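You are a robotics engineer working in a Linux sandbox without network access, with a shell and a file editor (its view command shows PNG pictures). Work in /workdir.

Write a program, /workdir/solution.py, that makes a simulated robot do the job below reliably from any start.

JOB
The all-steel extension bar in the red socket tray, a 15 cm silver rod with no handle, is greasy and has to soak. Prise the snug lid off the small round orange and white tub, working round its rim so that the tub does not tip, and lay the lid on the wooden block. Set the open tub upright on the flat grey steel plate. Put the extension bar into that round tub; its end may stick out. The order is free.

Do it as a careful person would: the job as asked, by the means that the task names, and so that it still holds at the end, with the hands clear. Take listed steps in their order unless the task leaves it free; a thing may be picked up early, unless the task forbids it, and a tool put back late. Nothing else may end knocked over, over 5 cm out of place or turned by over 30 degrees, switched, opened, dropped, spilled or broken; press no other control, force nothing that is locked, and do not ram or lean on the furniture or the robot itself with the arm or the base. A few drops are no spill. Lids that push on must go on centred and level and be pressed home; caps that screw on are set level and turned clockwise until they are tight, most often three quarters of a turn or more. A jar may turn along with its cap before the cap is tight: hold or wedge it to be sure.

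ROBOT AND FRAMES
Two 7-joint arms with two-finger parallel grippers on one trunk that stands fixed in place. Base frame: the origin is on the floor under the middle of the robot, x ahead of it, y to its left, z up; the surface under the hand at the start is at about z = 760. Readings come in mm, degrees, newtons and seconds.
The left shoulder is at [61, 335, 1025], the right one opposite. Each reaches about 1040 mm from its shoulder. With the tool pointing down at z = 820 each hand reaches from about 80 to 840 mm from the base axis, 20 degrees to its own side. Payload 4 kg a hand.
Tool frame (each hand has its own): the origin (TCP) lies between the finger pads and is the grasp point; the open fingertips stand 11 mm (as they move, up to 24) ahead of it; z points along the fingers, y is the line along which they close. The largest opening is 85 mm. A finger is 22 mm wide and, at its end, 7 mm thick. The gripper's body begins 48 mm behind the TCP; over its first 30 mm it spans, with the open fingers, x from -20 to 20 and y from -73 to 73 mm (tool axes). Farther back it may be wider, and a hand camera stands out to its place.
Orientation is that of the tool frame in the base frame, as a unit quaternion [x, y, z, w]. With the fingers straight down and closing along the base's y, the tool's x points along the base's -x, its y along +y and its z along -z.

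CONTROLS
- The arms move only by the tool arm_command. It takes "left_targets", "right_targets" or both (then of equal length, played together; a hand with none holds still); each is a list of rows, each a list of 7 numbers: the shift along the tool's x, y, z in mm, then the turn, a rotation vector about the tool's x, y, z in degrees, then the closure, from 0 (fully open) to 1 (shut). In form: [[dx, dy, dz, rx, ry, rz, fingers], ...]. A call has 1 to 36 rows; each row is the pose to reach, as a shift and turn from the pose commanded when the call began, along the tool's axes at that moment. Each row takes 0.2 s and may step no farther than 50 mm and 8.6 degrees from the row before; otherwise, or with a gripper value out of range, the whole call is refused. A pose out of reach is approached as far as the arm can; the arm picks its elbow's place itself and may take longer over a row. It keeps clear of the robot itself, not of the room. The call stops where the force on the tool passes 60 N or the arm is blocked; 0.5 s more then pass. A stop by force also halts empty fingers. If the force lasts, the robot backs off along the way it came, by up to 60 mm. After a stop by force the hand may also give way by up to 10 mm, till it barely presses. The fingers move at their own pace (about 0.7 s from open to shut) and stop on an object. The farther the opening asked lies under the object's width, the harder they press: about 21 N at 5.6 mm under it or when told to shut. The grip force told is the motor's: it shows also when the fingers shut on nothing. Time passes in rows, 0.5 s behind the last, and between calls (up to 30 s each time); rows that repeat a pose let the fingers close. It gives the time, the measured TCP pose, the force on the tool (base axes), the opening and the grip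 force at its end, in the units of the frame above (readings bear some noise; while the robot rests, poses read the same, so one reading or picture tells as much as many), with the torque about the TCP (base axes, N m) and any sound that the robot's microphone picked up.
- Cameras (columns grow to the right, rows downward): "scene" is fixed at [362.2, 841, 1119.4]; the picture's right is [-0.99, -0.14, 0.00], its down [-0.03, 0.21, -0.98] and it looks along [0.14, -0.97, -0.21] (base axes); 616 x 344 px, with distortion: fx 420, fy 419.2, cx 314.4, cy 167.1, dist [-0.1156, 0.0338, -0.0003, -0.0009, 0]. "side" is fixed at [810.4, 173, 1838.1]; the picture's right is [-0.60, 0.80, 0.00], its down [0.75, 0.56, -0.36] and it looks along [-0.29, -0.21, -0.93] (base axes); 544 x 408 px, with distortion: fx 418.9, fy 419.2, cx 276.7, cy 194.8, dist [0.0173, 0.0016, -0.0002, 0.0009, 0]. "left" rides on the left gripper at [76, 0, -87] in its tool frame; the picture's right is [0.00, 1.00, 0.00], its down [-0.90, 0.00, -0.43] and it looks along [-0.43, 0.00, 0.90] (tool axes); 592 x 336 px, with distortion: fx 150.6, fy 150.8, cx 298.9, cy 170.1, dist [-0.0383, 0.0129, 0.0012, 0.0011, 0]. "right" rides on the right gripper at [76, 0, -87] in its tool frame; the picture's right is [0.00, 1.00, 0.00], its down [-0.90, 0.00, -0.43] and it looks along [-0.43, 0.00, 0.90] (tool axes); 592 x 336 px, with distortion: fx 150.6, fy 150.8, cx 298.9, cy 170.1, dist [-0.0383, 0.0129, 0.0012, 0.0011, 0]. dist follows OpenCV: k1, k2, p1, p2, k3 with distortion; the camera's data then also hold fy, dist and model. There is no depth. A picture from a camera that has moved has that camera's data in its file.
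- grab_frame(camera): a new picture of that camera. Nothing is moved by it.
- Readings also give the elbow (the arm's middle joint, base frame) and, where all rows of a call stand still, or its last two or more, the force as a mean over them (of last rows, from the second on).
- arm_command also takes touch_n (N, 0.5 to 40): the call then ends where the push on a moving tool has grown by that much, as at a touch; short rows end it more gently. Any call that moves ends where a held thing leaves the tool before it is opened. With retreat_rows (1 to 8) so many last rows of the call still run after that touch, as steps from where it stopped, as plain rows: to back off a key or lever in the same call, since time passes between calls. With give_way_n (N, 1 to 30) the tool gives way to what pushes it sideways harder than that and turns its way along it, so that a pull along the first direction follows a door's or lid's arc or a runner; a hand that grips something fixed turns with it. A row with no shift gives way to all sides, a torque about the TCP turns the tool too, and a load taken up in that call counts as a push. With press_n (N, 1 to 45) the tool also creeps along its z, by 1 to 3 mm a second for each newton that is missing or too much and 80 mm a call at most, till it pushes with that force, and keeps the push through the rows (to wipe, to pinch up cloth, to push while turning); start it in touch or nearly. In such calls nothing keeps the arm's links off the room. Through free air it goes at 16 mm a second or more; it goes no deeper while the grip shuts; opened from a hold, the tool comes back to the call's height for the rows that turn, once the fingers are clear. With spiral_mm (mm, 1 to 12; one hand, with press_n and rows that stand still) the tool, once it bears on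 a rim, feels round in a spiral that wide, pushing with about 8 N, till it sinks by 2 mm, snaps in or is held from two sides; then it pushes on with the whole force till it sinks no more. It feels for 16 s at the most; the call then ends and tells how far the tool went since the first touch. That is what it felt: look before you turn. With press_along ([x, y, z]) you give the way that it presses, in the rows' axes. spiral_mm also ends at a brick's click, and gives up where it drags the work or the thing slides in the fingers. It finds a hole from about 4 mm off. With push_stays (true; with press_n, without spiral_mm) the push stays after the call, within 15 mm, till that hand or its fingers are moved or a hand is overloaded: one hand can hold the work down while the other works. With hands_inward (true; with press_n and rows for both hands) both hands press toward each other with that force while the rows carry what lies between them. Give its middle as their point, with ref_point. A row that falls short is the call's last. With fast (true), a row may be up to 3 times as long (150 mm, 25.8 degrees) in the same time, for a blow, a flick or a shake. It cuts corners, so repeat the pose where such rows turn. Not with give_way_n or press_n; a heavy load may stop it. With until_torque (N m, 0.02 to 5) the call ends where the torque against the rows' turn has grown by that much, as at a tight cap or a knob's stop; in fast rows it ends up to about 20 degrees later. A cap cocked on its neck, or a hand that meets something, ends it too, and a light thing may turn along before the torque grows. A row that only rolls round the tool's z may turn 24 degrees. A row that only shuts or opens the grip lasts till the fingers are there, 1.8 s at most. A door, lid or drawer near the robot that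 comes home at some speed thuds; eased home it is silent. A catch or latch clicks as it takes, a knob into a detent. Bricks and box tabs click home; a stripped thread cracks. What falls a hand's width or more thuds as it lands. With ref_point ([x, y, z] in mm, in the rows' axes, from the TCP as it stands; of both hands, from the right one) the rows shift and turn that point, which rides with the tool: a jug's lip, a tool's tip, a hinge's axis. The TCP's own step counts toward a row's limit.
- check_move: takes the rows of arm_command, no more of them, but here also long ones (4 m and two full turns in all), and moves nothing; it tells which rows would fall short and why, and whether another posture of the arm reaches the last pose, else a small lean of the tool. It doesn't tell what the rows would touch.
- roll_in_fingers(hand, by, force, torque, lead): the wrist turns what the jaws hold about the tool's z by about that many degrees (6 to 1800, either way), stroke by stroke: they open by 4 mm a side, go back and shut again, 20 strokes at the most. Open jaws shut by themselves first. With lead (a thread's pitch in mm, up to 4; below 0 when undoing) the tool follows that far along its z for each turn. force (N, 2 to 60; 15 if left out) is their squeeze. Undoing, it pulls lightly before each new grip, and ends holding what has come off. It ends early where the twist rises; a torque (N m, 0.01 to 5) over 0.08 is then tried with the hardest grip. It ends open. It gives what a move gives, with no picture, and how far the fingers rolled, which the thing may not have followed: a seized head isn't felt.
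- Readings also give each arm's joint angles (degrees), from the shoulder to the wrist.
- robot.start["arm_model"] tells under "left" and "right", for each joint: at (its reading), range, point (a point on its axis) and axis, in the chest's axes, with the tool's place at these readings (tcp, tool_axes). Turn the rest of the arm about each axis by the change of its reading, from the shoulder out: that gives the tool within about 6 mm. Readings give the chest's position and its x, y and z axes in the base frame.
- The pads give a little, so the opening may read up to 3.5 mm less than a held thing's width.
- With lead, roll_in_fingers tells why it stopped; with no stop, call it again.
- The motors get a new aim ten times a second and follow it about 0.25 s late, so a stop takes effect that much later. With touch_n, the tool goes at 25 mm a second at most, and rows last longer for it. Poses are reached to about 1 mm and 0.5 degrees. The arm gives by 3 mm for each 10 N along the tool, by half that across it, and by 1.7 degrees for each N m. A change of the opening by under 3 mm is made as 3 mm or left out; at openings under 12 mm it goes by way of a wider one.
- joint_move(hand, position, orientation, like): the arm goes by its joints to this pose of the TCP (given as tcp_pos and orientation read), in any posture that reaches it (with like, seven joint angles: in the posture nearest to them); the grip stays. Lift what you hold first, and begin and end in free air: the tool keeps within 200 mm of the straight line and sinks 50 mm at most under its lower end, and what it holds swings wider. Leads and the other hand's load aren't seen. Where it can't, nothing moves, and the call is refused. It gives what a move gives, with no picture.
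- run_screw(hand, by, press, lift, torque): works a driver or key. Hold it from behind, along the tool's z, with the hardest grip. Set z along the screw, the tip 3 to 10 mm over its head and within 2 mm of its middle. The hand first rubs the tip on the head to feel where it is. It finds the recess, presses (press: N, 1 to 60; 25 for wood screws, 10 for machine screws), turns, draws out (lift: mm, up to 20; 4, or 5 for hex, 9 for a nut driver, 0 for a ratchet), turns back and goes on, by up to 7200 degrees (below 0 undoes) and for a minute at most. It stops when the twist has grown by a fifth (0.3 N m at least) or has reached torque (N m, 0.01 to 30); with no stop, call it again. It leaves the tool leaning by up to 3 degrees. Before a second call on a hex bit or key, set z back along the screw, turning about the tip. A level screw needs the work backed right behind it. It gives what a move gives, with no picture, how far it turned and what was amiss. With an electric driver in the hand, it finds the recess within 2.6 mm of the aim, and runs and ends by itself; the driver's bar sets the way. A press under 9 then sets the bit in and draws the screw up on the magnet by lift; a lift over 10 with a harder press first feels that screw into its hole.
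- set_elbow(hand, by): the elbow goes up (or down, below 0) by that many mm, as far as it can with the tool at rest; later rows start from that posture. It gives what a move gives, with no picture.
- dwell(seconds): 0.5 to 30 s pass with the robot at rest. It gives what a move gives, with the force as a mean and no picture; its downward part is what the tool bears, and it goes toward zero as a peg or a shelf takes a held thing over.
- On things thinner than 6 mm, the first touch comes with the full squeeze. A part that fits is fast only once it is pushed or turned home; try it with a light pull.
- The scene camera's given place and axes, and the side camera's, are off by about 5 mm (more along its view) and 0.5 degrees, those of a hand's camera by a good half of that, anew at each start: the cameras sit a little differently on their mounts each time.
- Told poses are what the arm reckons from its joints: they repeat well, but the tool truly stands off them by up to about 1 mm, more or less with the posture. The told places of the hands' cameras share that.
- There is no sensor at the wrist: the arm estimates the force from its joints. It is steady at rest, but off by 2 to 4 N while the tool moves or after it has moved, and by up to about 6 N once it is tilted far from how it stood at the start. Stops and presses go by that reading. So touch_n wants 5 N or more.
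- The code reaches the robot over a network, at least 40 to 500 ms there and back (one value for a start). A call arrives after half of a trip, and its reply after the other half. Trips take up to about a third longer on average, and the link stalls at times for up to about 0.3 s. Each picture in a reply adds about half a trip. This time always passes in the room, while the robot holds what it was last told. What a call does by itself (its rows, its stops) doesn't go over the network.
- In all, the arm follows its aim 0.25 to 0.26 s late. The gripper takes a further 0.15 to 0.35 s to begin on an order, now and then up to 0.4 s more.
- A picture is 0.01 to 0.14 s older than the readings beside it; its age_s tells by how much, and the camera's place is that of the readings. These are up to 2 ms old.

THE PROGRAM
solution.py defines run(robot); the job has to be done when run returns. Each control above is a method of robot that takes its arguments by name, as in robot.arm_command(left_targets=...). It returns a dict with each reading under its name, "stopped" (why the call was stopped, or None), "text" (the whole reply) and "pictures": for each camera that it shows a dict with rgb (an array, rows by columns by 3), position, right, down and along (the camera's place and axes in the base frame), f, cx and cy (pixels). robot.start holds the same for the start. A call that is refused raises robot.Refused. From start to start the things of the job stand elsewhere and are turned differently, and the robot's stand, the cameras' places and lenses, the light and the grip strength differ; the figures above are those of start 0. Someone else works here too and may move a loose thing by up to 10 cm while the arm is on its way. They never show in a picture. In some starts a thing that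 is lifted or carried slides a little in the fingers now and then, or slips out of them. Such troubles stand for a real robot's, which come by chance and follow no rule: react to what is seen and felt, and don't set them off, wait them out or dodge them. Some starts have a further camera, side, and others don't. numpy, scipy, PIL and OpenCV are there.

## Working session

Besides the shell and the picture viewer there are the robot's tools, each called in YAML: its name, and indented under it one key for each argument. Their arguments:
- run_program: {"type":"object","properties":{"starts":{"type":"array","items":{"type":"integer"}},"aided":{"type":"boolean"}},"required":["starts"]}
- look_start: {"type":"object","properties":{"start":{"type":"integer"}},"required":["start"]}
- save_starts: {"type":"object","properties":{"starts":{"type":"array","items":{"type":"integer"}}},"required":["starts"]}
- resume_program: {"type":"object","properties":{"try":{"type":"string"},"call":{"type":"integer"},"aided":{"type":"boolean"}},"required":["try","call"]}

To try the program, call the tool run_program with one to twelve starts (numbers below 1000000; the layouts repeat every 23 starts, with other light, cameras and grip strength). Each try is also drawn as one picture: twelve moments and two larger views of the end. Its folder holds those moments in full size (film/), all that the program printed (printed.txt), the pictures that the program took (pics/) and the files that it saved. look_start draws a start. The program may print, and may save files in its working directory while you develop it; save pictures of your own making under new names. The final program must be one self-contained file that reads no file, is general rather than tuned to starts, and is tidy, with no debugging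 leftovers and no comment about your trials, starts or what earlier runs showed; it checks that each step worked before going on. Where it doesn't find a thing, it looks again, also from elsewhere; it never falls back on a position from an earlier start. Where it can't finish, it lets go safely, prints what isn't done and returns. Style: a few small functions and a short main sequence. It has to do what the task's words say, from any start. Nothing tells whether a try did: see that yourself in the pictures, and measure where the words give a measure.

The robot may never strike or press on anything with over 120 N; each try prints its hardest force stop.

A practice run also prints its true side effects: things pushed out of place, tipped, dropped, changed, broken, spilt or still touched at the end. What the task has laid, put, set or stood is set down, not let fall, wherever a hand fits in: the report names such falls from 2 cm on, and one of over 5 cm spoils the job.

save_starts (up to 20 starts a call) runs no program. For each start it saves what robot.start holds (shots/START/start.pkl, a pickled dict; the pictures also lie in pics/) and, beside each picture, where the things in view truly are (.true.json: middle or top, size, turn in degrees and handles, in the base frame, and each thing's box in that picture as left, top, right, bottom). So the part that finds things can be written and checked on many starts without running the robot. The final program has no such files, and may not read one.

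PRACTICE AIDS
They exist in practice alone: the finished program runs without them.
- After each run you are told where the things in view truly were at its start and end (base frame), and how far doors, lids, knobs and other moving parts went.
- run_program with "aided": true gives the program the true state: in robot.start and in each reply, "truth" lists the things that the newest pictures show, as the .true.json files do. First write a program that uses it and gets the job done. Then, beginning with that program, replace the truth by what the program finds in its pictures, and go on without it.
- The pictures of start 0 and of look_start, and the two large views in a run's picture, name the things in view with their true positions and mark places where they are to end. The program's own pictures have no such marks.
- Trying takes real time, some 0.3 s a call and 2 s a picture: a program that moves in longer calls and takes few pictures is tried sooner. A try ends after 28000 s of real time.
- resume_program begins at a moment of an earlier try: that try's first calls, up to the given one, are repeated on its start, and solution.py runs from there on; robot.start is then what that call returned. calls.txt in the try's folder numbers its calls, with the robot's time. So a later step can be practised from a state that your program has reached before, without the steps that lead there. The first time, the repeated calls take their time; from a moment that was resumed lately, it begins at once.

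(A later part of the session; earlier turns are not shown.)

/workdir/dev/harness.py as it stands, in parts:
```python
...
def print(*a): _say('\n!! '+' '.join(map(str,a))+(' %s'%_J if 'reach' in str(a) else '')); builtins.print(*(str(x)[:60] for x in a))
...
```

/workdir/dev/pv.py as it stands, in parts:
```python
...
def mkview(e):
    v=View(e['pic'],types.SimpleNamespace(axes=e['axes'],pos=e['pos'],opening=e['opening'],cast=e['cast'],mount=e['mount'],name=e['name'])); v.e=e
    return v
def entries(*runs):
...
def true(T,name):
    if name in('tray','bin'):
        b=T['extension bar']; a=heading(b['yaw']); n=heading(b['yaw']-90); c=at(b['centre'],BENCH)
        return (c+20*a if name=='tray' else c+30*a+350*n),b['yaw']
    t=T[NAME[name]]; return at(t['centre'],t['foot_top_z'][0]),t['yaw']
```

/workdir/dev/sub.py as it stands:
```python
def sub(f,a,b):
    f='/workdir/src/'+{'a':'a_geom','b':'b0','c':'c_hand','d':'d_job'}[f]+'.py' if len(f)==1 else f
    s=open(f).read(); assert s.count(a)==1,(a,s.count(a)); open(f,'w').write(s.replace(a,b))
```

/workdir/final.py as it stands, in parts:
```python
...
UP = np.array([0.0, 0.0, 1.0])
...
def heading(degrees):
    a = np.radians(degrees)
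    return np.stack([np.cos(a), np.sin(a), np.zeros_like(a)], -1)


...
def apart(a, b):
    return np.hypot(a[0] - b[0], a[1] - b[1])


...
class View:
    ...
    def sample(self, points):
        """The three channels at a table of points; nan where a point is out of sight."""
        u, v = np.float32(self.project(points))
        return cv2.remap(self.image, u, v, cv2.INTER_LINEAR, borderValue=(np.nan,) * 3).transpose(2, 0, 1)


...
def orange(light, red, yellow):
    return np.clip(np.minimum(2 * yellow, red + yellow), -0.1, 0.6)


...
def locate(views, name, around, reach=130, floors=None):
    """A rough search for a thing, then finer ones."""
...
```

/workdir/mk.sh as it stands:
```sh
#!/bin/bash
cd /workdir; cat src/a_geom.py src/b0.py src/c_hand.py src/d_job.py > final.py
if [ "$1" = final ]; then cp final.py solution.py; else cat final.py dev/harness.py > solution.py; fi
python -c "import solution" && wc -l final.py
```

View /workdir/v/a.png

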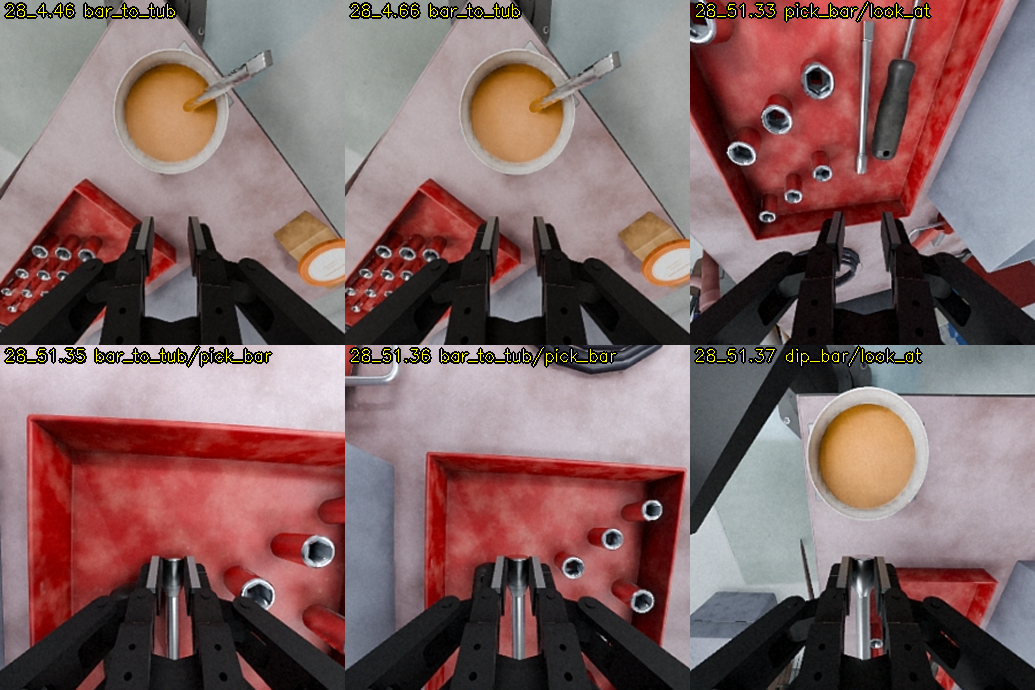

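```bash
cd /workdir && cat > /tmp/e.py <<'EOF'
import sys; sys.path.insert(0,'dev')
from sub import sub
sub('b','(gap - 2, tip), (gap + 11, tip), (50 + gap * 0.7, -38), (70, -75), (gap - 2, -50))]','(gap - 1, tip), (gap + 11, tip), (50 + gap * 0.7, -38), (70, -75), (gap, -50))]')
sub('b','product((-30, 24), (-45, 45), (-42, -75))','product((-30, 21), (-45, 45), (-47, -75))')
EOF
python /tmp/e.py && ./mk.sh && cat > dev/t14.py <<'EOF'
import sys,warnings; sys.path.insert(0,'/workdir/dev'); warnings.simplefilter('ignore')
from pv import *
from scipy.ndimage import median_filter
W,N,L=[],[],[]
for n,e in entries(20,21,22,26,27,28):
    if e['tag'].endswith('bar_to_tub') and e['name']=='right':
        v=mkview(e); tub,_=true(e['T'],'tub'); inside=apart(e['T']['extension bar']['centre'],tub)<50
        if tub[2]<780: continue
        f=locate([v],'tub',tub,20,[34]).foot
        rings = heading(np.arange(0.0, 360, 3)) * np.arange(36, 47, 2)[:, None, None]
        s=v.sample(f + UP * 58 + rings); m=s.mean(1)
        o=orange(*s).mean(0); a=np.nanmin(o)/np.nanmedian(o)
        b=np.nanmax(abs(m-median_filter(m,(1,25),mode='wrap')).sum(0))
        y=m[1]+m[2]; c=np.nanmax(1-y/median_filter(y,25,mode='wrap'))
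        d=np.nanmax(abs(m-(np.roll(m,8,1)+np.roll(m,-8,1))/2).sum(0))
        (W if inside else N).append((a,b,c,d))
    if 'lay_lid' in e['tag'] and e['T']['lid']['centre'][2]>875 and e['name']=='left' and int(n.split('_')[0])>21:
        v=mkview(e); loc=e['axes'].T@(e['T']['lid']['centre']-e['pos'])
        z=np.arange(0,40.); P=np.array([[(-40,y,k) for k in z] for y in(-2,0,2)])
        o=np.nanmax(orange(*v.sample(e['pos']+P@e['axes'].T)),0)
        L.append('%d:%d'%(loc[2],z[np.argmax(o>.3)]+41-loc[2]))
W,N=np.array(W),np.array(N); print(len(W),len(N))
for k in range(4): print('with',np.percentile(W[:,k],[0,5,50,95,100]).round(2),'without',np.percentile(N[:,k],[0,5,50,95,100]).round(2))
print(' '.join(L))
EOF
python dev/t14.py
```

```text
848 final.py
56 74
with [-0.07  0.02  0.07  0.29  0.35] without [0.51 0.72 0.95 1.   1.  ]
with [1.21 1.38 1.74 2.   2.11] without [0.07 0.09 0.15 0.25 0.27]
with [0.82 0.83 0.95 0.99 1.05] without [0.02 0.02 0.03 0.06 0.08]
with [1.29 1.44 1.79 2.04 2.21] without [0.16 0.19 0.27 0.37 0.45]
60:-1 62:-1 62:-14 60:-3 63:-3 60:-3 62:-8 62:1 68:2 61:1 60:-5 61:-2 60:-11 61:3 61:0 62:0 61:0 64:-1 60:-1 61:-1 61:-2 60:-2 61:-1 66:-1 72:0 63:-1 60:-2 51:0 57:-9 50:1 51:-4 76:2 51:-2 49:-5 60:-14 50:-3 50:-4 52:-4 50:0
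```

```bash
cd /workdir && cat src/a_geom.py src/b0.py
```

```text
"""Prise the lid off the tub, lay it on the block, set the tub on the plate, put the bar in the tub."""
from collections import namedtuple
from itertools import product

import cv2
import numpy as np
from scipy.spatial.transform import Rotation

# Lengths are in mm, angles in degrees, places in the base frame.
BENCH = 760.0
TUB_RADIUS, TUB_HEIGHT, PASTE_RADIUS, PASTE_DEPTH = 55.0, 89.0, 52.0, 31.0
LID_RADIUS, LID_HEIGHT, LID_SEAT, LABEL_RADIUS = 59.0, 10.0, 83.0, 41.0
BAR_LENGTH, BAR_WIDTH, TRAY_FLOOR = 150.0, 12.5, 4.0
BLOCK, PLATE, TRAY, BIN = (160, 80, 60), (150, 100, 34), (480, 240, 48), (500, 340, 160)
WIDEST, AJAR, HALF_FINGER = 85.3, 30.0, 11.0
CAMERA = np.array([76.0, 0.0, -87.0])
PARK, PARK_JOINTS = (430.0, 500.0, 1140.0), [-24.0, 12.5, 0.0, 75.0, 0.0, 92.5, 114.0]
UP = np.array([0.0, 0.0, 1.0])

Thing = namedtuple("Thing", "score foot yaw")


class Setback(Exception):
    """A step did not go as it should."""


def require(condition, complaint):
    if not condition:
        raise Setback(complaint)


def cheapest_first(costed):
    return [option for _, option in sorted(costed, key=lambda pair: pair[0])]


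# ---------------------------------------------------------------- geometry

def heading(degrees):
    a = np.radians(degrees)
    return np.stack([np.cos(a), np.sin(a), np.zeros_like(a)], -1)


def bearing(vector):
    return np.degrees(np.arctan2(vector[1], vector[0]))


def wrap(degrees, period=360):
    return (degrees + period / 2) % period - period / 2


def at(point, z):
    return np.array([point[0], point[1], z], float)


def apart(a, b):
    return np.hypot(a[0] - b[0], a[1] - b[1])


def ramp(value, low, high):
    return np.clip((value - low) / (high - low), 0, 1)


def turn(vector):
    return Rotation.from_rotvec(vector, degrees=True).as_matrix()


def upright(camera_side, lean=0.0):
    """Tool axes for fingers down, the camera on the given side, the fingers swung that way by lean."""
    x = heading(camera_side)
    return np.column_stack([x, np.cross(-UP, x), -UP]) @ turn([0, lean, 0])


def sideways(side, pitch):
    """Tool axes for a hand that comes from the given side, one finger above the other."""
    return upright(side - 90) @ turn([pitch - 90, 0, 0])


def fingertip(opening):
    """How far the fingertips stand ahead of the TCP."""
    return np.sqrt(57.15 ** 2 - (opening / 2 - 5.7) ** 2) - 32.7


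def hand_balls(opening):
    """The hand and wrist as balls: x, y, z in the tool frame, and radius."""
    return [(0, 0, -110, 45), (0, 0, -170, 48), (0, 0, -240, 50), (0, 0, -310, 70),
            (*CAMERA, 26), (65, 0, -160, 40), (-50, 0, -110, 28)] + [
        (0, side * y, z, radius) for side in (-1, 1)
        for y, z, radius in ((44 + opening / 10, -62, 22), (opening / 2 + 12, -18, 16), (opening / 2 + 3, 14, 10))]


# ---------------------------------------------------------------- pictures

class View:
    """A hand camera's picture as log brightness, redness and yellowness, with the fingers blanked out."""

    def __init__(self, picture, hand):
        self.lens, self.tool, self.hand = picture, hand.axes, hand
        self.axes = np.column_stack([picture["right"], picture["down"], picture["along"]])
        red, green, blue = (np.log(picture["rgb"] + 12.0) - hand.cast).transpose(2, 0, 1)
        self.image = np.dstack([green, red - green, green - blue]).astype(np.float32)
        gap, tip = hand.opening / 2, fingertip(hand.opening) + 2
        finger = [(x, y, z) for x in (-13, 14) for y, z in (
            (gap - 1, tip), (gap + 11, tip), (50 + gap * 0.7, -38), (70, -75), (gap, -50))]
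        for part in (finger, np.multiply(finger, (1, -1, 1)), list(product((-30, 21), (-45, 45), (-47, -75)))):
            self.blank(hand.pos + np.array(part) @ self.tool.T)

    @property
    def pos(self):
        return self.lens["position"] + self.tool @ self.hand.mount

    def project(self, points):
        local = (points - self.pos) @ self.axes
        x, y = np.moveaxis(local[..., :2] / np.maximum(local[..., 2:], 1e-3), -1, 0).clip(-4, 4)
        k1, k2, p1, p2, k3 = self.lens["dist"]
        r2 = np.minimum(x * x + y * y, 6)
        gain = 1 + r2 * (k1 + r2 * (k2 + r2 * k3))
        return (self.lens["cx"] + self.lens["f"] * (x * gain + 2 * p1 * x * y + p2 * (r2 + 2 * x * x)),
                self.lens["cy"] + self.lens["fy"] * (y * gain + p1 * (r2 + 2 * y * y) + 2 * p2 * x * y))

    def blank(self, corners):
        outline = cv2.convexHull(np.int32(np.column_stack(self.project(corners))))
        cv2.fillConvexPoly(self.image, outline, (np.nan,) * 3)

    def sample(self, points):
        """The three channels at a table of points; nan where a point is out of sight."""
        u, v = np.float32(self.project(points))
        return cv2.remap(self.image, u, v, cv2.INTER_LINEAR, borderValue=(np.nan,) * 3).transpose(2, 0, 1)


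def colour_cast(picture):
    logs = np.log(picture["rgb"].reshape(-1, 3) + 12.0)
    return np.median(logs[logs.min(1) >= np.median(logs.min(1))], axis=0)


def grid(count, cell):
    steps = np.arange(-count, count + 1) * cell
    return np.stack([*np.meshgrid(steps, steps), np.zeros((len(steps),) * 2)], -1)


def from_circle(points, radius):
    return np.hypot(points[..., 0], points[..., 1]) - radius


def from_box(points, size):
    return np.max(abs(points[..., :2]) - np.array(size[:2]) / 2, axis=-1)


def sunk(points, eye, depth):
    """Where the lines of sight through the points are at that depth under them."""
    return points + (points - eye) * depth / eye[2]


def from_solid(points, eye, size):
    return np.min([from_box(sunk(points, eye, depth), size) for depth in np.linspace(0, size[2], 9)], axis=0)


# A pattern tells, for points on a thing's top plane, the shade to expect there and where it counts.

def lid_pattern(points, eye, cell):
    r = from_circle(points, 0)
    return ramp(r - LABEL_RADIUS, -cell, cell) * ramp(r - LID_RADIUS, cell, -cell), r < LID_RADIUS + 7


def tub_pattern(points, eye, cell):
    gap = np.maximum(from_circle(points, TUB_RADIUS - 2), from_circle(sunk(points, eye, PASTE_DEPTH), PASTE_RADIUS))
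    return ramp(gap, cell, -cell), gap < 14


def plate_pattern(points, eye, cell):
    gap = from_solid(points, eye, PLATE)
    return 0.7 * ramp(gap, -cell, cell) + ramp(from_circle(points, 0), 42, 22), gap < 16


def bar_pattern(points, eye, cell):
    """Narrower than the bar, whose flanks mirror the tray."""
    return ramp(from_box(points, (BAR_LENGTH, 9)), cell, -cell), from_box(points, (BAR_LENGTH + 50, 20)) < 0


def box_pattern(size):
    def pattern(points, eye, cell):
        gap = from_solid(points, eye, size)
        return ramp(gap, cell, -cell), gap < size[1] / 8 + 10
    return pattern


def orange(light, red, yellow):
    return np.clip(np.minimum(2 * yellow, red + yellow), -0.1, 0.6)


def wooden(light, red, yellow):
    return np.clip(yellow - 2 * np.maximum(red - 0.3 - 0.1 * yellow, 0), -0.05, 0.25) * 2


def rusty(light, red, yellow):
    return np.clip(red, 0, 0.2) * 4


def steely(light, red, yellow):
    return ramp(red, 0.45, 0.1) / 2


def reddish(light, red, yellow):
    return np.clip(red - yellow, 0.15, 0.4) * 2


def bluish(light, red, yellow):
    return np.clip(-red - yellow, 0, 0.15) * 4


# floors: the heights over the bench on which the thing may stand; enough: the fit that counts as found.
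Kind = namedtuple("Kind", "pattern shade size floors cell turns enough")
KINDS = {
    "lid": Kind(lid_pattern, orange, (118, 118, LID_HEIGHT), (LID_SEAT, BLOCK[2], 0), 4, 1, 0.55),
    "tub": Kind(tub_pattern, orange, (110, 110, TUB_HEIGHT), (0, PLATE[2]), 5, 1, 0.55),
    "bar": Kind(bar_pattern, steely, (BAR_LENGTH, BAR_WIDTH, 8), (TRAY_FLOOR,), 3, 60, 0.6),
    "block": Kind(box_pattern(BLOCK), wooden, BLOCK, (0,), 6, 12, 0.55),
    "plate": Kind(plate_pattern, rusty, PLATE, (0,), 6, 12, 0.45),
    "tray": Kind(box_pattern(TRAY), reddish, TRAY, (0,), 12, 18, 0.5),
    "bin": Kind(box_pattern(BIN), bluish, BIN, (0,), 14, 18, 0.4)}


def correlate(shade, model, window):
    """How well the model fits the shade at each place, and what share of its window is in sight there."""
    seen, shade, window = np.float32(np.isfinite(shade)), np.nan_to_num(shade), window / window.sum()
    share, s, ss, m, mm, sm = (
        cv2.matchTemplate(np.float32(image), np.float32(window * model ** power), cv2.TM_CCORR)
        for image, power in ((seen, 0), (shade, 0), (shade ** 2, 0), (seen, 1), (seen, 2), (shade, 1)))
    n = np.maximum(share, 1e-3)
    return (sm - s * m / n) / np.sqrt((abs(ss - s * s / n) + 0.004 * n) * (abs(mm - m * m / n) + 0.002)), share


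def scan(views, kind, foot, reach, yaw, cell):
    """Where, within reach of a place, a thing turned by yaw fits the views best."""
    top, axes = foot + UP * kind.size[2], turn(UP * yaw)
    span, rim = int(reach // cell), int((0.65 * kind.size[0] + kind.size[2] * (kind.turns > 1)) // cell)
    fits, weights, places = 0, 0, grid(span, cell)
    for view in views:
        shade = kind.shade(*view.sample(top + grid(span + rim, cell) @ axes.T))
        fit, share = correlate(shade, *kind.pattern(grid(rim, cell), (view.pos - top) @ axes, cell))
        fits, weights = fits + fit * ramp(share, 0.25, 0.8), weights + ramp(share, 0.25, 0.8)
    score = np.where(from_circle(places, reach) <= 0, fits / np.maximum(weights, 0.5 + weights / 2), -1)
    near = from_circle(places - places.reshape(-1, 3)[score.argmax()], 3 * cell) < 0
    peak = np.maximum(score - score.max() + 0.01, 0) * near
    return Thing(score.max(), foot + axes @ np.tensordot(peak, places, 2) / peak.sum(), yaw)


def best(things):
    return max(things, key=lambda thing: thing.score)


def locate(views, name, around, reach=130, floors=None):
    """A rough search for a thing, then finer ones."""
    kind = KINDS[name]
    step = 180 / kind.turns
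    found = best(scan(views, kind, at(around, BENCH + floor), reach, step * k, kind.cell)
                 for floor in floors or kind.floors for k in range(kind.turns))
    for shrink in (2, 4):
        yaws = found.yaw + step / shrink ** 2 * np.arange(-2, 3) if kind.turns > 1 else [0]
        found = best([scan(views, kind, found.foot, 10 * kind.cell / shrink, yaw, kind.cell / shrink) for yaw in yaws])
    return found
```

```bash
cd /workdir && cat src/c_hand.py && cat mk.sh dev/harness.py dev/sub.py dev/l1.sh dev/ll.sh
```

```text
# ---------------------------------------------------------------- the hands

# What a hand carries: its name, its shape as balls in the tool frame, and the pose it was taken from.
Load = namedtuple("Load", "name balls source")


class Hand:
    """One arm with its gripper and camera, moved by poses (place, axes) in the base frame."""

    def __init__(self, robot, name, things):
        self.robot, self.name, self.things, self.reply = robot, name, things, robot.start
        self.side = 1 if name == "left" else -1
        self.shoulder = np.array([61.0, 335.0 * self.side, 1025.0])
        model = robot.start["arm_model"][name]
        self.roll_sense = np.sign(np.dot(model["axis"][6], model["tool_axes"][2]))
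        self.cast, self.mount = colour_cast(robot.start["pictures"][name]), np.zeros(3)
        self.aim, self.asked, self.heard = (self.pos, self.axes), self.opening, ""
        self.load = None

    pos = property(lambda self: np.array(self.reply[self.name + "_tcp_pos"]))
    axes = property(lambda self: Rotation.from_quat(self.reply[self.name + "_orientation"]).as_matrix())
    opening = property(lambda self: self.reply[self.name + "_opening"])
    joints = property(lambda self: self.reply[self.name + "_joint angles"])
    holding = property(lambda self: self.asked == 0 and self.opening > 2.5)

    def rows(self, poses, step, swing):
        """Steps through the poses; a pose may add the opening to reach there."""
        rows, (here, axes), opening = [], self.aim, self.asked
        for there, goal, *wanted in poses:
            spin = Rotation.from_matrix(axes.T @ goal).as_rotvec(degrees=True)
            count = int(max(np.linalg.norm(there - here) / step, np.linalg.norm(spin) / swing)) + 1
            wanted = wanted[0] if wanted else opening
            rows += [(here + (there - here) * share, axes @ turn(spin * share), opening + (wanted - opening) * share)
                     for share in np.arange(1, count + 1) / count]
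            here, axes, opening = there, goal, wanted
        return rows

    def targets(self, rows):
        (origin, base), last, targets = self.aim, np.zeros(3), []
        for pos, axes, opening in rows:
            spin = Rotation.from_matrix(base.T @ axes).as_rotvec(degrees=True)
            around = spin * (1 - 360 / max(np.linalg.norm(spin), 1e-6))
            last = min(spin, around, key=lambda vector: np.linalg.norm(vector - last))
            targets.append(np.r_[base.T @ (pos - origin), last, np.clip(1 - opening / WIDEST, 0, 1)].tolist())
        return {self.name + "_targets": targets}

    def stretch(self, pos, axes):
        """The distance from the shoulder to the wrist."""
        return np.linalg.norm(pos - 310 * axes[:, 2] - self.shoulder)

    def reaches(self, poses):
        rows = self.rows(poses, 300, 31)
        return (len(rows) <= 36 and all(240 < self.stretch(pos, axes) < 740 for pos, axes, _ in rows)
                and "short" not in self.robot.check_move(**self.targets(rows))["text"])

    def clearance(self, pos, axes, ignore=()):
        """The smallest gap between the hand with its load and the bench or the things on it."""
        balls = np.array(hand_balls(self.asked) + (self.load.balls if self.load else []))
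        centres = pos + balls[:, :3] @ axes.T
        gaps = [centres[:, 2] - BENCH]
        for name in self.things.keys() - {"bar", self.load and self.load.name, *ignore}:
            thing, size = self.things[name], KINDS[name].size
            local = (centres - thing.foot) @ turn(UP * thing.yaw)
            beside = from_circle(local, size[0] / 2) if KINDS[name].turns == 1 else from_box(local, size)
            gaps.append(np.hypot(np.maximum(beside, 0), np.maximum(local[:, 2] - size[2], 0)))
        return np.min(np.array(gaps) - balls[:, 3])

    def follow(self, poses, step=35, swing=7.5, strict=True, **options):
        """Move through the poses and tell whether the move ran to its end; if strict, it has to."""
        rows = self.rows(poses, step, swing)
        for part in np.array_split(np.arange(len(rows)), len(rows) // (21 if step > 20 else 36) + 1):
            self.reply = self.robot.arm_command(**self.targets([rows[i] for i in part]), **options)
            pos, axes, self.asked = rows[part[-1]]
            askew = np.degrees(Rotation.from_matrix(axes.T @ self.axes).magnitude())
            arrived = not self.reply["stopped"] and np.linalg.norm(self.pos - pos) < 8 and askew < 5
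            self.aim = (pos, axes) if arrived and self.load else (self.pos, self.axes)
            self.heard += str(self.reply.get("heard") or "")
            if not arrived:
                break
        if strict:
            require(arrived, f"the {self.name} hand was stopped ({self.reply['stopped'] or 'out of reach'})")
            require(self.holding or not self.load, f"the {self.name} hand lost what it held")
        return arrived

    def go(self, pos, step=35, **options):
        return self.follow([(pos, self.aim[1])], step, **options)

    def grip(self, opening):
        self.asked = opening
        self.reply = self.robot.arm_command(**{self.name + "_targets": [[0] * 6 + [1 - opening / WIDEST]]})

    def take(self, name, balls):
        self.grip(0)
        require(self.holding, f"the {name} was missed")
        self.load = Load(name, balls, self.aim)

    def release(self, opening):
        self.grip(opening)
        self.aim, self.load = (self.pos, self.axes), None

    def route(self, pos, axes, then=()):
        """The lowest clear way to a pose from which the poses in then are in reach; None if there is none."""
        here, now = self.aim
        x, y, z, w = Rotation.from_matrix(now.T @ axes).as_quat()
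        roll = wrap(2 * np.degrees(np.arctan2(z, w)))
        tilt = Rotation.from_matrix(axes @ turn([0, 0, -roll]) @ now.T).as_rotvec(degrees=True)
        for way in sorted((roll, roll - np.copysign(360, roll)),
                          key=lambda way: abs(way) + 2 * abs(self.joints[6] + self.roll_sense * way)):
            for height in min(here[2], pos[2]) + np.arange(0, 301, 15) if abs(way) < 330 else []:
                start, end = at(here, max(here[2], height)), at(pos, max(pos[2], height))
                poses = [(start + (end - start) * s, turn(tilt * s) @ now @ turn([0, 0, way * s]))
                         for s in np.linspace(0, 1, 25)]
                if all(self.clearance(*pose) > (15 if self.load else 30) for pose in poses):
                    poses = poses[::4 if abs(way) > 120 else 12] + [(pos, axes)]
                    if self.reaches(poses + list(then)):
                        return poses
                    break
        return None

    def travel(self, options, what):
        """Go to the first option in reach, each (place, axes, poses to follow, label), and return its label."""
        options = [option for option in options if 240 < self.stretch(*option[:2]) < 740]
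        if abs(self.joints[0]) > 120 and not self.load:
            self.park()
        for parked in (False, True):
            for pos, axes, then, label in options if parked or self.load else options[:4]:
                poses = self.route(pos, axes, then)
                if poses:
                    self.follow(poses, 25 if self.load else 35)
                    return label
            require(not parked and not self.load, f"the {self.name} hand cannot reach {what}")
            self.park()

    def slanted(self, camera_side, lean, target):
        """Tool axes for fingers down but swung away from the shoulder, for a longer reach."""
        return turn(heading(bearing(target - self.shoulder) - 90) * lean) @ upright(camera_side)

    def look(self):
        return View(self.robot.grab_frame(camera=self.name)["pictures"][self.name], self)

    def look_at(self, target, distance, sides=(180, 135, 225, 90, 270), aside=0):
        """A picture of a place from above, the camera on one of the given sides of the hand."""
        poses = (self.slanted(side, lean, target) for lean in (0, 12, 24, 36) for side in sides)
        self.travel(((target - axes @ (CAMERA + [0, aside, distance]), axes, (), None) for axes in poses),
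                    "a place to look from")
        return self.look()

    def park(self):
        """Rise and go aside, into a posture far from all joint limits."""
        home = np.multiply(PARK, (1, self.side, 1))
        if np.linalg.norm(self.pos - home) > 10:
            inward = (home - self.pos) * [0.25, 0.25, 0]
            self.follow([(at(self.pos, max(self.pos[2], BENCH + 150)), self.axes),
                         (at(self.pos + inward, max(self.pos[2], BENCH + 290)), self.axes)], strict=False)
            self.reply = self.robot.joint_move(
                hand=self.name, position=home.tolist(), like=PARK_JOINTS,
                orientation=Rotation.from_matrix(upright(180 + 90 * self.side)).as_quat().tolist())
            self.aim = self.pos, self.axes

    def let_go(self):
        """Set down what is held where it came from, and draw the hand back."""
        if self.load and self.holding:
            pos, axes = self.load.source
            self.follow(self.route(pos + UP * 30, axes) or [self.aim], 20, strict=False)
            self.go(at(self.aim[0], pos[2]), 5, strict=False, touch_n=14)
        elif self.load:
            lost = self.things[self.load.name]
            middle = self.pos + self.axes @ np.mean(self.load.balls, axis=0)[:3]
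            self.things[self.load.name] = lost._replace(foot=at(middle, lost.foot[2]))
        if self.load:
            self.release(AJAR)
        if self.clearance(*self.aim) < 30:
            self.go(self.pos - self.axes[:, 2] * 50, 10, strict=False)
#!/bin/bash
cd /workdir; cat src/a_geom.py src/b0.py src/c_hand.py src/d_job.py > final.py
if [ "$1" = final ]; then cp final.py solution.py; else cat final.py dev/harness.py > solution.py; fi
python -c "import solution" && wc -l final.py


# ================= development harness
import pickle, builtins, sys, traceback
_T={}; _LOG=[]; _L=[]; _R=[None]; _last={}; _time=[0]
_N={'lid':'lid','tub':'hand cleaner tub','block':'oak bench block','plate':'surface plate','bar':'extension bar'}
def _say(s): _L.append(s)
def print(*a): _say('\n!! '+' '.join(map(str,a))+(' %s'%_J if 'reach' in str(a) else '')); builtins.print(*(str(x)[:60] for x in a))
_J={}
def _note(rep):
    for h in('left','right'):
        if h+'_joint angles' in rep: _J[h]=[int(q) for q in rep[h+'_joint angles']]
    for t in rep.get('truth',[]) or []:
        _T[t['name']]=t
        if t['name'] in _N.values():
            v=[int(x) for x in t['centre']]+[t['tilt']]; k=t['name']
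            if k in _last and max(abs(a-b) for a,b in zip(v,_last[k]))>2: _say('{%s %d,%d,%d t%d}'%(k.split()[-1],*v)); _last[k]=v
            _last.setdefault(k,v)
class _Robot:
    def __init__(s,r): s._r=r; s.start=r.start; s.Refused=r.Refused; s.n=0; s.checks=0
    def __getattr__(s,k):
        f=getattr(s._r,k)
        def g(**kw):
            rep=f(**kw); s.n+=1
            if k=='check_move':
                s.checks+=1
                if 'short' in rep['text']: _X.append('%d %s %s'%(s.n,_J.get(list(kw)[0][:-8]),rep['text'][:200]))
            else: _note(rep); _time[0]=rep.get('time_s',_time[0])
            if k=='joint_move': _X.append('%d park %s %s'%(s.n,kw['hand'],_J[kw['hand']]))
            if rep.get('stopped'): _say('[stop#%d %s]'%(s.n,str(rep['stopped'])[:60]))
            if rep.get('heard'): _say('[heard %s]'%rep['heard'])
            return rep
        return g
_X=[]
_vi=View.__init__
def _init(s,p,h):
    _vi(s,p,h); s.k=len(_LOG)
    _LOG.append(dict(pic=p,name=h.name,pos=h.pos,axes=h.axes,opening=h.opening,cast=h.cast,mount=h.mount.copy(),T=dict(_T),tag='/'.join(f.name for f in traceback.extract_stack()[-5:-1] if f.name not in('look','w','<listcomp>','persist','_run')),call=_R[0].n))
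View.__init__=_init
_loc=locate
def locate(views,name,*a,**k):
    f=_loc(views,name,*a,**k); e=''
    t=_T.get(_N.get(name,'extension bar'))
    if t:
        c=at(t['centre'],0)
        if name=='tray': c=c+20*heading(t['yaw'])
        if name=='bin': c=c+30*heading(t['yaw'])+350*heading(t['yaw']-90)
        e='%d,%d'%tuple(np.round(f.foot-c)[:2])
    else: e='@%d,%d'%tuple(f.foot[:2])
    _say('%s%d:%.2f(%s%s)'%(name,views[-1].k,f.score,e,'^%d'%(f.foot[2]-BENCH) if name in('lid','tub') else ''))
    return f
def _wrap(n):
    f=globals()[n]
    def w(*a,**k):
        _say('\n<%s #%d %ds>'%(n,_R[0].n,_time[0])); r=f(*a,**k)
        if n=='calibrate' and 'lid' in _T: _say('cal err %s L%s R%s'%((a[0].things['lid'].foot-_T['lid']['centre'])[:2].round(1),a[0].mount.round(1),a[1].mount.round(1)))
        if n=='flank': _say('side %d %s room%s'%(r,_J['left'],free_places(a[0],a[2],r)[::len(free_places(a[0],a[2],r))-1 or 1]))
        if n in('pinch_lid','grip_wall','pick_bar'): _say('op %.1f %s'%(a[0].opening,_J[a[0].name]))
        return r
    globals()[n]=w
for _n in 'calibrate flank prise pinch_lid lay_lid tub_to_plate grip_wall set_tub bar_to_tub pick_bar dip_bar'.split(): _wrap(_n)
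_run=run
def run(robot):
    _note(robot.start); r=_R[0]=_Robot(robot)
    try: _run(r)
    finally:
        _say('calls %d checks %d'%(r.n,r.checks))
        pickle.dump(_LOG,open('log2.pkl','wb')); open('lines.txt','w').write(' '.join(_L)+'\n'); open('short.txt','w').write('\n'.join(_X)+'\n')
_oh=overhang
def overhang(*a):
    r=_oh(*a); _say('overhang %d'%r); return r
def sub(f,a,b):
    f='/workdir/src/'+{'a':'a_geom','b':'b0','c':'c_hand','d':'d_job'}[f]+'.py' if len(f)==1 else f
    s=open(f).read(); assert s.count(a)==1,(a,s.count(a)); open(f,'w').write(s.replace(a,b))
#!/bin/bash
# l1.sh RUN START [from-pattern] [maxchars]
d=/workdir/runs/$(printf %03d $1)_start$2; sed -n "/${3:-.}/,\$p" $d/lines.txt | tr '\n' ' ' | sed 's/  */ /g; s/0\.\([0-9][0-9]\)(/\1(/g; s/stopped in row \([0-9]*\) ([a-z]* hand):/r\1/g; s/; the commanded pose is now the measured one//g' | head -c ${4:-1600}; echo
#!/bin/bash
# ll.sh RUN [from-pattern] [maxchars]
for d in /workdir/runs/$(printf %03d $1)_*; do echo "== ${d##*/}"; sed -n "/${2:-.}/,\$p" $d/lines.txt | tr '\n' ' ' | sed 's/  */ /g; s/0\.\([0-9][0-9]\)(/\1(/g' | head -c ${3:-1600}; echo; done
```

```bash
cd /workdir && cat -n src/d_job.py | sed -n 1,260p
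```

```text
     1	
     2	
     3	# ---------------------------------------------------------------- finding things
     4	
     5	OUTLOOKS = ((330, 200, 30), (420, 120, 5), (480, 330, 20))
     6	
     7	
     8	def overview(hands, outlook):
     9	    """Pictures of the bench from both hands, held high."""
    10	    x, y, lean = outlook
    11	    for hand in hands:
    12	        if not hand.load:
    13	            axes = upright(180, -lean)
    14	            hand.travel([(np.array([x, y * hand.side, BENCH + 470]) - axes @ CAMERA, axes, (), None)], "an outlook")
    15	    return [hand.look() for hand in hands]
    16	
    17	
    18	def note(things, name, thing):
    19	    """Keep a find if it fits well enough, and tell whether it does."""
    20	    if thing.score >= KINDS[name].enough:
    21	        things[name] = thing
    22	    return thing.score >= KINDS[name].enough
    23	
    24	
    25	def over(thing, things, name, margin=0):
    26	    """Whether a thing's middle is over the named one, by a margin."""
    27	    return from_box((thing.foot - things[name].foot) @ turn(UP * things[name].yaw), KINDS[name].size) < -margin
    28	
    29	
    30	def search(views, name, things):
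    31	    if name == "bar" and "tray" in things:
    32	        return locate(views, name, things["tray"].foot, TRAY[0] / 2)
    33	    return locate(views, name, (1000 if name == "bin" else 600, 0), 600)
    34	
    35	
    36	def survey(hands):
    37	    """Find what stands on the bench, from more outlooks if need be."""
    38	    things, finds = hands[0].things, {}
    39	    views = [View(hand.robot.start["pictures"][hand.name], hand) for hand in hands]
    40	    for outlook in OUTLOOKS:
    41	        views += overview(hands, outlook)
    42	        for name in ("lid", "block", "plate", "tray", "bin"):
    43	            if name not in things:
    44	                finds[name] = search(views, name, things)
    45	                note(things, name, finds[name])
    46	        if len(things) == len(finds):
    47	            break
    48	    things.update({name: finds[name] for name in ("lid", "block", "plate")}, bar=search(views, "bar", things),
    49	                  tub=finds["lid"]._replace(foot=at(finds["lid"].foot, BENCH)))
    50	
    51	
    52	def seek(hand, hands, name, distance=230):
    53	    """A close look at a thing; if it is not where it was, a search of the bench."""
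    54	    things = hand.things
    55	    guess = things.get(name)
    56	    for outlook in (*OUTLOOKS, None):
    57	        for _ in range(3 if guess else 0):
    58	            view = hand.look_at(guess.foot + UP * KINDS[name].size[2], distance)
    59	            floors = [PLATE[2] * over(guess, things, "plate")] if name == "tub" else None
    60	            found = locate([view], name, guess.foot, floors=floors)
    61	            if note(things, name, found) and np.linalg.norm(found.foot - guess.foot) < 30:
    62	                return found
    63	            if found.score < KINDS[name].enough * 0.7:
    64	                break
    65	            guess = found
    66	        require(outlook, f"the {name} is not to be found")
    67	        guess = search(overview(hands, outlook), name, things)
    68	
    69	
    70	def stayed(view, name, things, tolerance):
    71	    """Whether a thing is still where it was; if it shows elsewhere, that is noted."""
    72	    known = things[name]
    73	    for reach in (25, 130):
    74	        found = locate([view], name, known.foot, reach, [known.foot[2] - BENCH])
    75	        turned = abs(wrap(found.yaw - known.yaw, 180))
    76	        if found.score >= KINDS[name].enough * 0.8 and apart(found.foot, known.foot) < tolerance and turned < 8:
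    77	            return True
    78	    note(things, name, found)
    79	    return False
    80	
    81	
    82	def calibrate(left, right):
    83	    """Fix the lid's middle and both cameras' true places from views of the lid with the hands turned."""
    84	    things, views = left.things, []
    85	    top = things["lid"].foot + UP * LID_HEIGHT
    86	    for hand, plan in ((right, ((160, 0), (130, 90))), (left, ((180, 0), (240, -90), (300, 0), (0, 0)))):
    87	        (left if hand is right else right).park()
    88	        views += [hand.look_at(top, 170, (side, side - 20, side + 20), aside) for side, aside in plan]
    89	    finds = [locate([view], "lid", top, floors=[things["lid"].foot[2] - BENCH]) for view in views]
    90	    rows, values = [np.eye(8)[2:] * 0.12], [np.r_[left.mount, right.mount] * -0.12]
    91	    for view, found in zip(views, finds):
    92	        ray = found.foot + UP * LID_HEIGHT - view.pos
    93	        shift = (np.eye(3) - np.outer(ray, UP) / ray[2])[:2] @ view.tool
    94	        rows.append(np.hstack([np.eye(2), -shift * (view.hand is left), -shift * (view.hand is right)]))
    95	        values.append(found.foot[:2])
    96	    rows, values = np.vstack(rows), np.concatenate(values)
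    97	    answer = np.linalg.lstsq(rows, values, rcond=None)[0]
    98	    require(min(found.score for found in finds) > 0.5 and abs(rows @ answer - values).max() < 2.5,
    99	            "the lid did not stay put while it was measured")
   100	    left.mount, right.mount = left.mount + answer[2:5], right.mount + answer[5:]
   101	    things["lid"] = things["lid"]._replace(foot=at(answer, things["lid"].foot[2]))
   102	    things["tub"] = things["lid"]._replace(foot=at(answer, BENCH))
   103	
   104	
   105	# ---------------------------------------------------------------- the lid
   106	
   107	PRISE_PITCH, LAY_PITCH, LAY_OPENING = 18.0, 42.0, 40.0
   108	LID_IN_HAND = np.array([0.0, -2.0, 51.0])
   109	
   110	
   111	def rim_pose(tub, side, around, radius, rise):
   112	    """The pose with the lower fingertip's nearest corner at a place by the lid's lower edge."""
   113	    axes, tip = sideways(side, PRISE_PITCH), tub + heading(side + around) * radius + UP * (LID_SEAT + rise)
   114	    return tip - axes @ [HALF_FINGER * np.sign(around), -AJAR / 2, fingertip(AJAR)], axes
   115	
   116	
   117	def free_places(left, tub, side):
   118	    """The places round the rim where the hand has room."""
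   119	    return [around for around in range(-70, 71, 10) if all(
   120	        left.clearance(*pose, ignore=("lid", "tub")) > 6 and 260 < left.stretch(*pose) < 725
   121	        for pose in (rim_pose(tub, side, around, radius, -7) for radius in (55, 75)))]
   122	
   123	
   124	def flank(left, right, tub):
   125	    """Bring the left hand beside the lid, and stand the right fingers behind it as a backstop."""
   126	    left.grip(AJAR)
   127	    room = {side: free_places(left, tub, side) for side in range(20, 200, 10)}
   128	    sides = cheapest_first((abs(side - 85) - 7 * len(room[side]), side) for side in room if 0 in room[side])
   129	    side = left.travel(((*rim_pose(tub, side, 0, 85, -7),
   130	                         [rim_pose(tub, side, 0, 55, -7), rim_pose(tub, side, 0, 27, 55)], side) for side in sides),
   131	                       "the lid's edge")
   132	    right.grip(0)
   133	    stop, back = tub - heading(side) * (LID_RADIUS + 12) + UP * (LID_SEAT + 5), -heading(side) * 10
   134	    poses = [(stop - axes[:, 2] * 10, axes) for axes in (right.slanted(side + 90, lean, stop) for lean in (0, 12, 24))]
   135	    pos, axes = right.travel(((pos + back + UP * 50, axes, [(pos, axes)], (pos, axes)) for pos, axes in poses),
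   136	                             "behind the lid")
   137	    require(stayed(right.look(), "lid", right.things, 4), "the tub has moved")
   138	    if right.go(pos + back, 5, strict=False, touch_n=8):
   139	        right.go(pos, 5)
   140	    return side
   141	
   142	
   143	def prise(left, right, tub, side):
   144	    """Lift the lid's edge a little at place after place round the rim, till it pops."""
   145	    def skirting(start, end):
   146	        return [rim_pose(tub, side, around, 70, -7) for around in np.linspace(start, end, 2 + abs(end - start) // 18)]
   147	
   148	    room = free_places(left, tub, side)
   149	    ends = [next((end for end in ends if left.reaches(skirting(0, end))), 0) for ends in (room, room[::-1])]
   150	    places = list(np.linspace(*ends, max(3, 1 + (ends[1] - ends[0]) // 30)).astype(int))
   151	    here, left.heard = 0, ""
   152	    for rise in (2, 4, 6):
   153	        for around in places:
   154	            left.follow(skirting(here, around), 20)
   155	            left.follow([rim_pose(tub, side, around, 55.5, height) for height in (-7, rise)], 3)
   156	            left.follow([rim_pose(tub, side, around, radius, -7) for radius in (55.5, 70)], 5)
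   157	            here = around
   158	        if "pop" in left.heard:
   159	            break
   160	        places.reverse()
   161	    left.follow(skirting(here, 0), 20)
   162	    require(stayed(right.look(), "lid", right.things, 8), "the tub has moved")
   163	
   164	
   165	def pinch_lid(left, right, tub, side):
   166	    """Raise the loose lid's edge, slide the finger under it, pinch it and lift it off."""
   167	    left.follow([rim_pose(tub, side, 0, *place) for place in ((54, -7), (54, 15), (50, 18), (27, 22))], 2.5)
   168	    axes = left.axes
   169	    left.follow([(left.pos - axes[:, 1] * 10, axes, 10)], 2)
   170	    left.take("lid", [(*LID_IN_HAND + 45 * heading(around)[[0, 2, 1]], 14) for around in range(0, 360, 30)])
   171	    right.go(right.pos - heading(side) * 25, 10)
   172	    right.park()
   173	    left.follow([(left.pos - heading(side) * 4 + UP * rise, axes) for rise in (3, 30)], 4)
   174	
   175	
   176	def shortfall(block, side):
   177	    """How far short of its place the lid's far edge must touch down to be well on the block."""
   178	    room = np.min(np.array(BLOCK[:2]) / 2 / np.maximum(abs(heading(side - block.yaw)[:2]), 0.1))
   179	    return max(LID_RADIUS + 12 - room, 0)
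   180	
   181	
   182	def lay_poses(block, side):
   183	    """Poses that swing the lid down about its far edge: first pinched, then on the lower finger, which draws out."""
   184	    axes, out, short = sideways(side, LAY_PITCH), heading(side), shortfall(block, side)
   185	    hinge = block.foot + UP * BLOCK[2] - out * (LID_RADIUS - 6 - short)
   186	
   187	    def swung(tilt, opening):
   188	        edge = hinge + 2 * LID_RADIUS * (out * np.cos(np.radians(tilt)) + UP * np.sin(np.radians(tilt)))
   189	        return edge - axes @ [0, -opening / 2, LID_IN_HAND[2] - LID_RADIUS]
   190	
   191	    pinched = [(swung(LAY_PITCH + more, LID_HEIGHT), axes) for more in (20, 11, 2)]
   192	    path = [swung(tilt, LAY_OPENING) for tilt in np.linspace(LAY_PITCH + 2, 13.8, 4)]
   193	    path += [path[-1] - out * short, path[-1] + out * (48 - short)]
   194	    return pinched + [(pos, axes, LAY_OPENING) for pos in path]
   195	
   196	
   197	def lay_lid(left, right):
   198	    """Carry the lid to the block, make sure that the block is there, and lay the lid on it."""
   199	    things = left.things
   200	    for outlook in OUTLOOKS:
   201	        block = things["block"]
   202	        sides = cheapest_first((abs(side - 130) + 5 * shortfall(block, side), side) for side in range(0, 260, 10))
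   203	        ways = [lay_poses(block, side) for side in sides]
   204	        way = left.travel(((way[0][0] + UP * 8, way[0][1], way, way) for way in ways
   205	                           if min(left.clearance(*pose[:2], ignore=["block"]) for pose in way) > 6), "the block")
   206	        if stayed(left.look(), "block", things, 8):
   207	            left.follow(way[:3], 4, strict=False)
   208	            require(left.holding, "the lid slipped away")
   209	            if stayed(left.look(), "block", things, 8):
   210	                left.load, things["lid"] = None, Thing(1, block.foot + UP * BLOCK[2], 0)
   211	                return left.follow(way[3:], 4)
   212	        elif things["block"] is block:
   213	            note(things, "block", search(overview((left, right), outlook), "block", things))
   214	            right.park()
   215	    raise Setback("the block is not where it was")
   216	
   217	
   218	def lid_to_block(left, right):
   219	    """One go at the lid; true if it lies on the block."""
   220	    hands, things = (left, right), left.things
   221	    right.park()
   222	    lid = seek(left, hands, "lid", 200)
   223	    if lid.foot[2] == BENCH + BLOCK[2]:
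   224	        return over(lid, things, "block", 10)
   225	    require(lid.foot[2] > BENCH, "the lid lies on the bench")
   226	    calibrate(left, right)
   227	    seek(left, hands, "block")
   228	    tub = things["tub"].foot
   229	    side = flank(left, right, tub)
   230	    prise(left, right, tub, side)
   231	    pinch_lid(left, right, tub, side)
   232	    lay_lid(left, right)
   233	    return False
   234	
   235	
   236	# ---------------------------------------------------------------- the tub
   237	
   238	def grip_wall(left, tub, plate):
   239	    """Take the tub by its wall, the camera free to see the plate; returns the TCP's place from the tub's foot."""
   240	    left.grip(AJAR)
   241	    options, onward = [], bearing(plate - tub)
   242	    for side, corner in product(range(0, 360, 30), (90, -90)):
   243	        hold, axes = heading(side + corner) * (TUB_RADIUS - 2.5) + UP * (TUB_HEIGHT - 4), upright(side)
   244	        ends = [(foot + hold + UP * rise, axes) for foot, rise in ((tub, 0), (tub, 60), (plate, 45), (plate, 0))]
   245	        if min(left.clearance(*pose, ignore=["tub"]) for pose in ends) > 10:
   246	            cost = abs(wrap(side + corner / 3 - onward)) + abs(wrap(side - 230))
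   247	            options.append((cost, (tub + hold + UP * 45, axes, ends, hold)))
   248	    hold = left.travel(cheapest_first(options), "the tub")
   249	    require(stayed(left.look(), "tub", left.things, 7), "the tub has moved")
   250	    require(left.go(tub + hold, 8, strict=False, touch_n=10), "the fingers met the tub's rim")
   251	    require(stayed(left.look(), "tub", left.things, 9), "the tub has moved")
   252	    left.take("tub", [(*left.axes.T @ (heading(around) * 40 - hold - UP * 5), 10) for around in range(0, 360, 45)])
   253	    left.go(tub + hold + UP * 20, 3)
   254	    return hold
   255	
   256	
   257	def plate_past_tub(left, hold):
   258	    """Where the plate shows beside the tub in the hand."""
   259	    view = left.look()
   260	    view.blank(np.array([left.pos - hold + heading(around) * (TUB_RADIUS + 4) + UP * z
```

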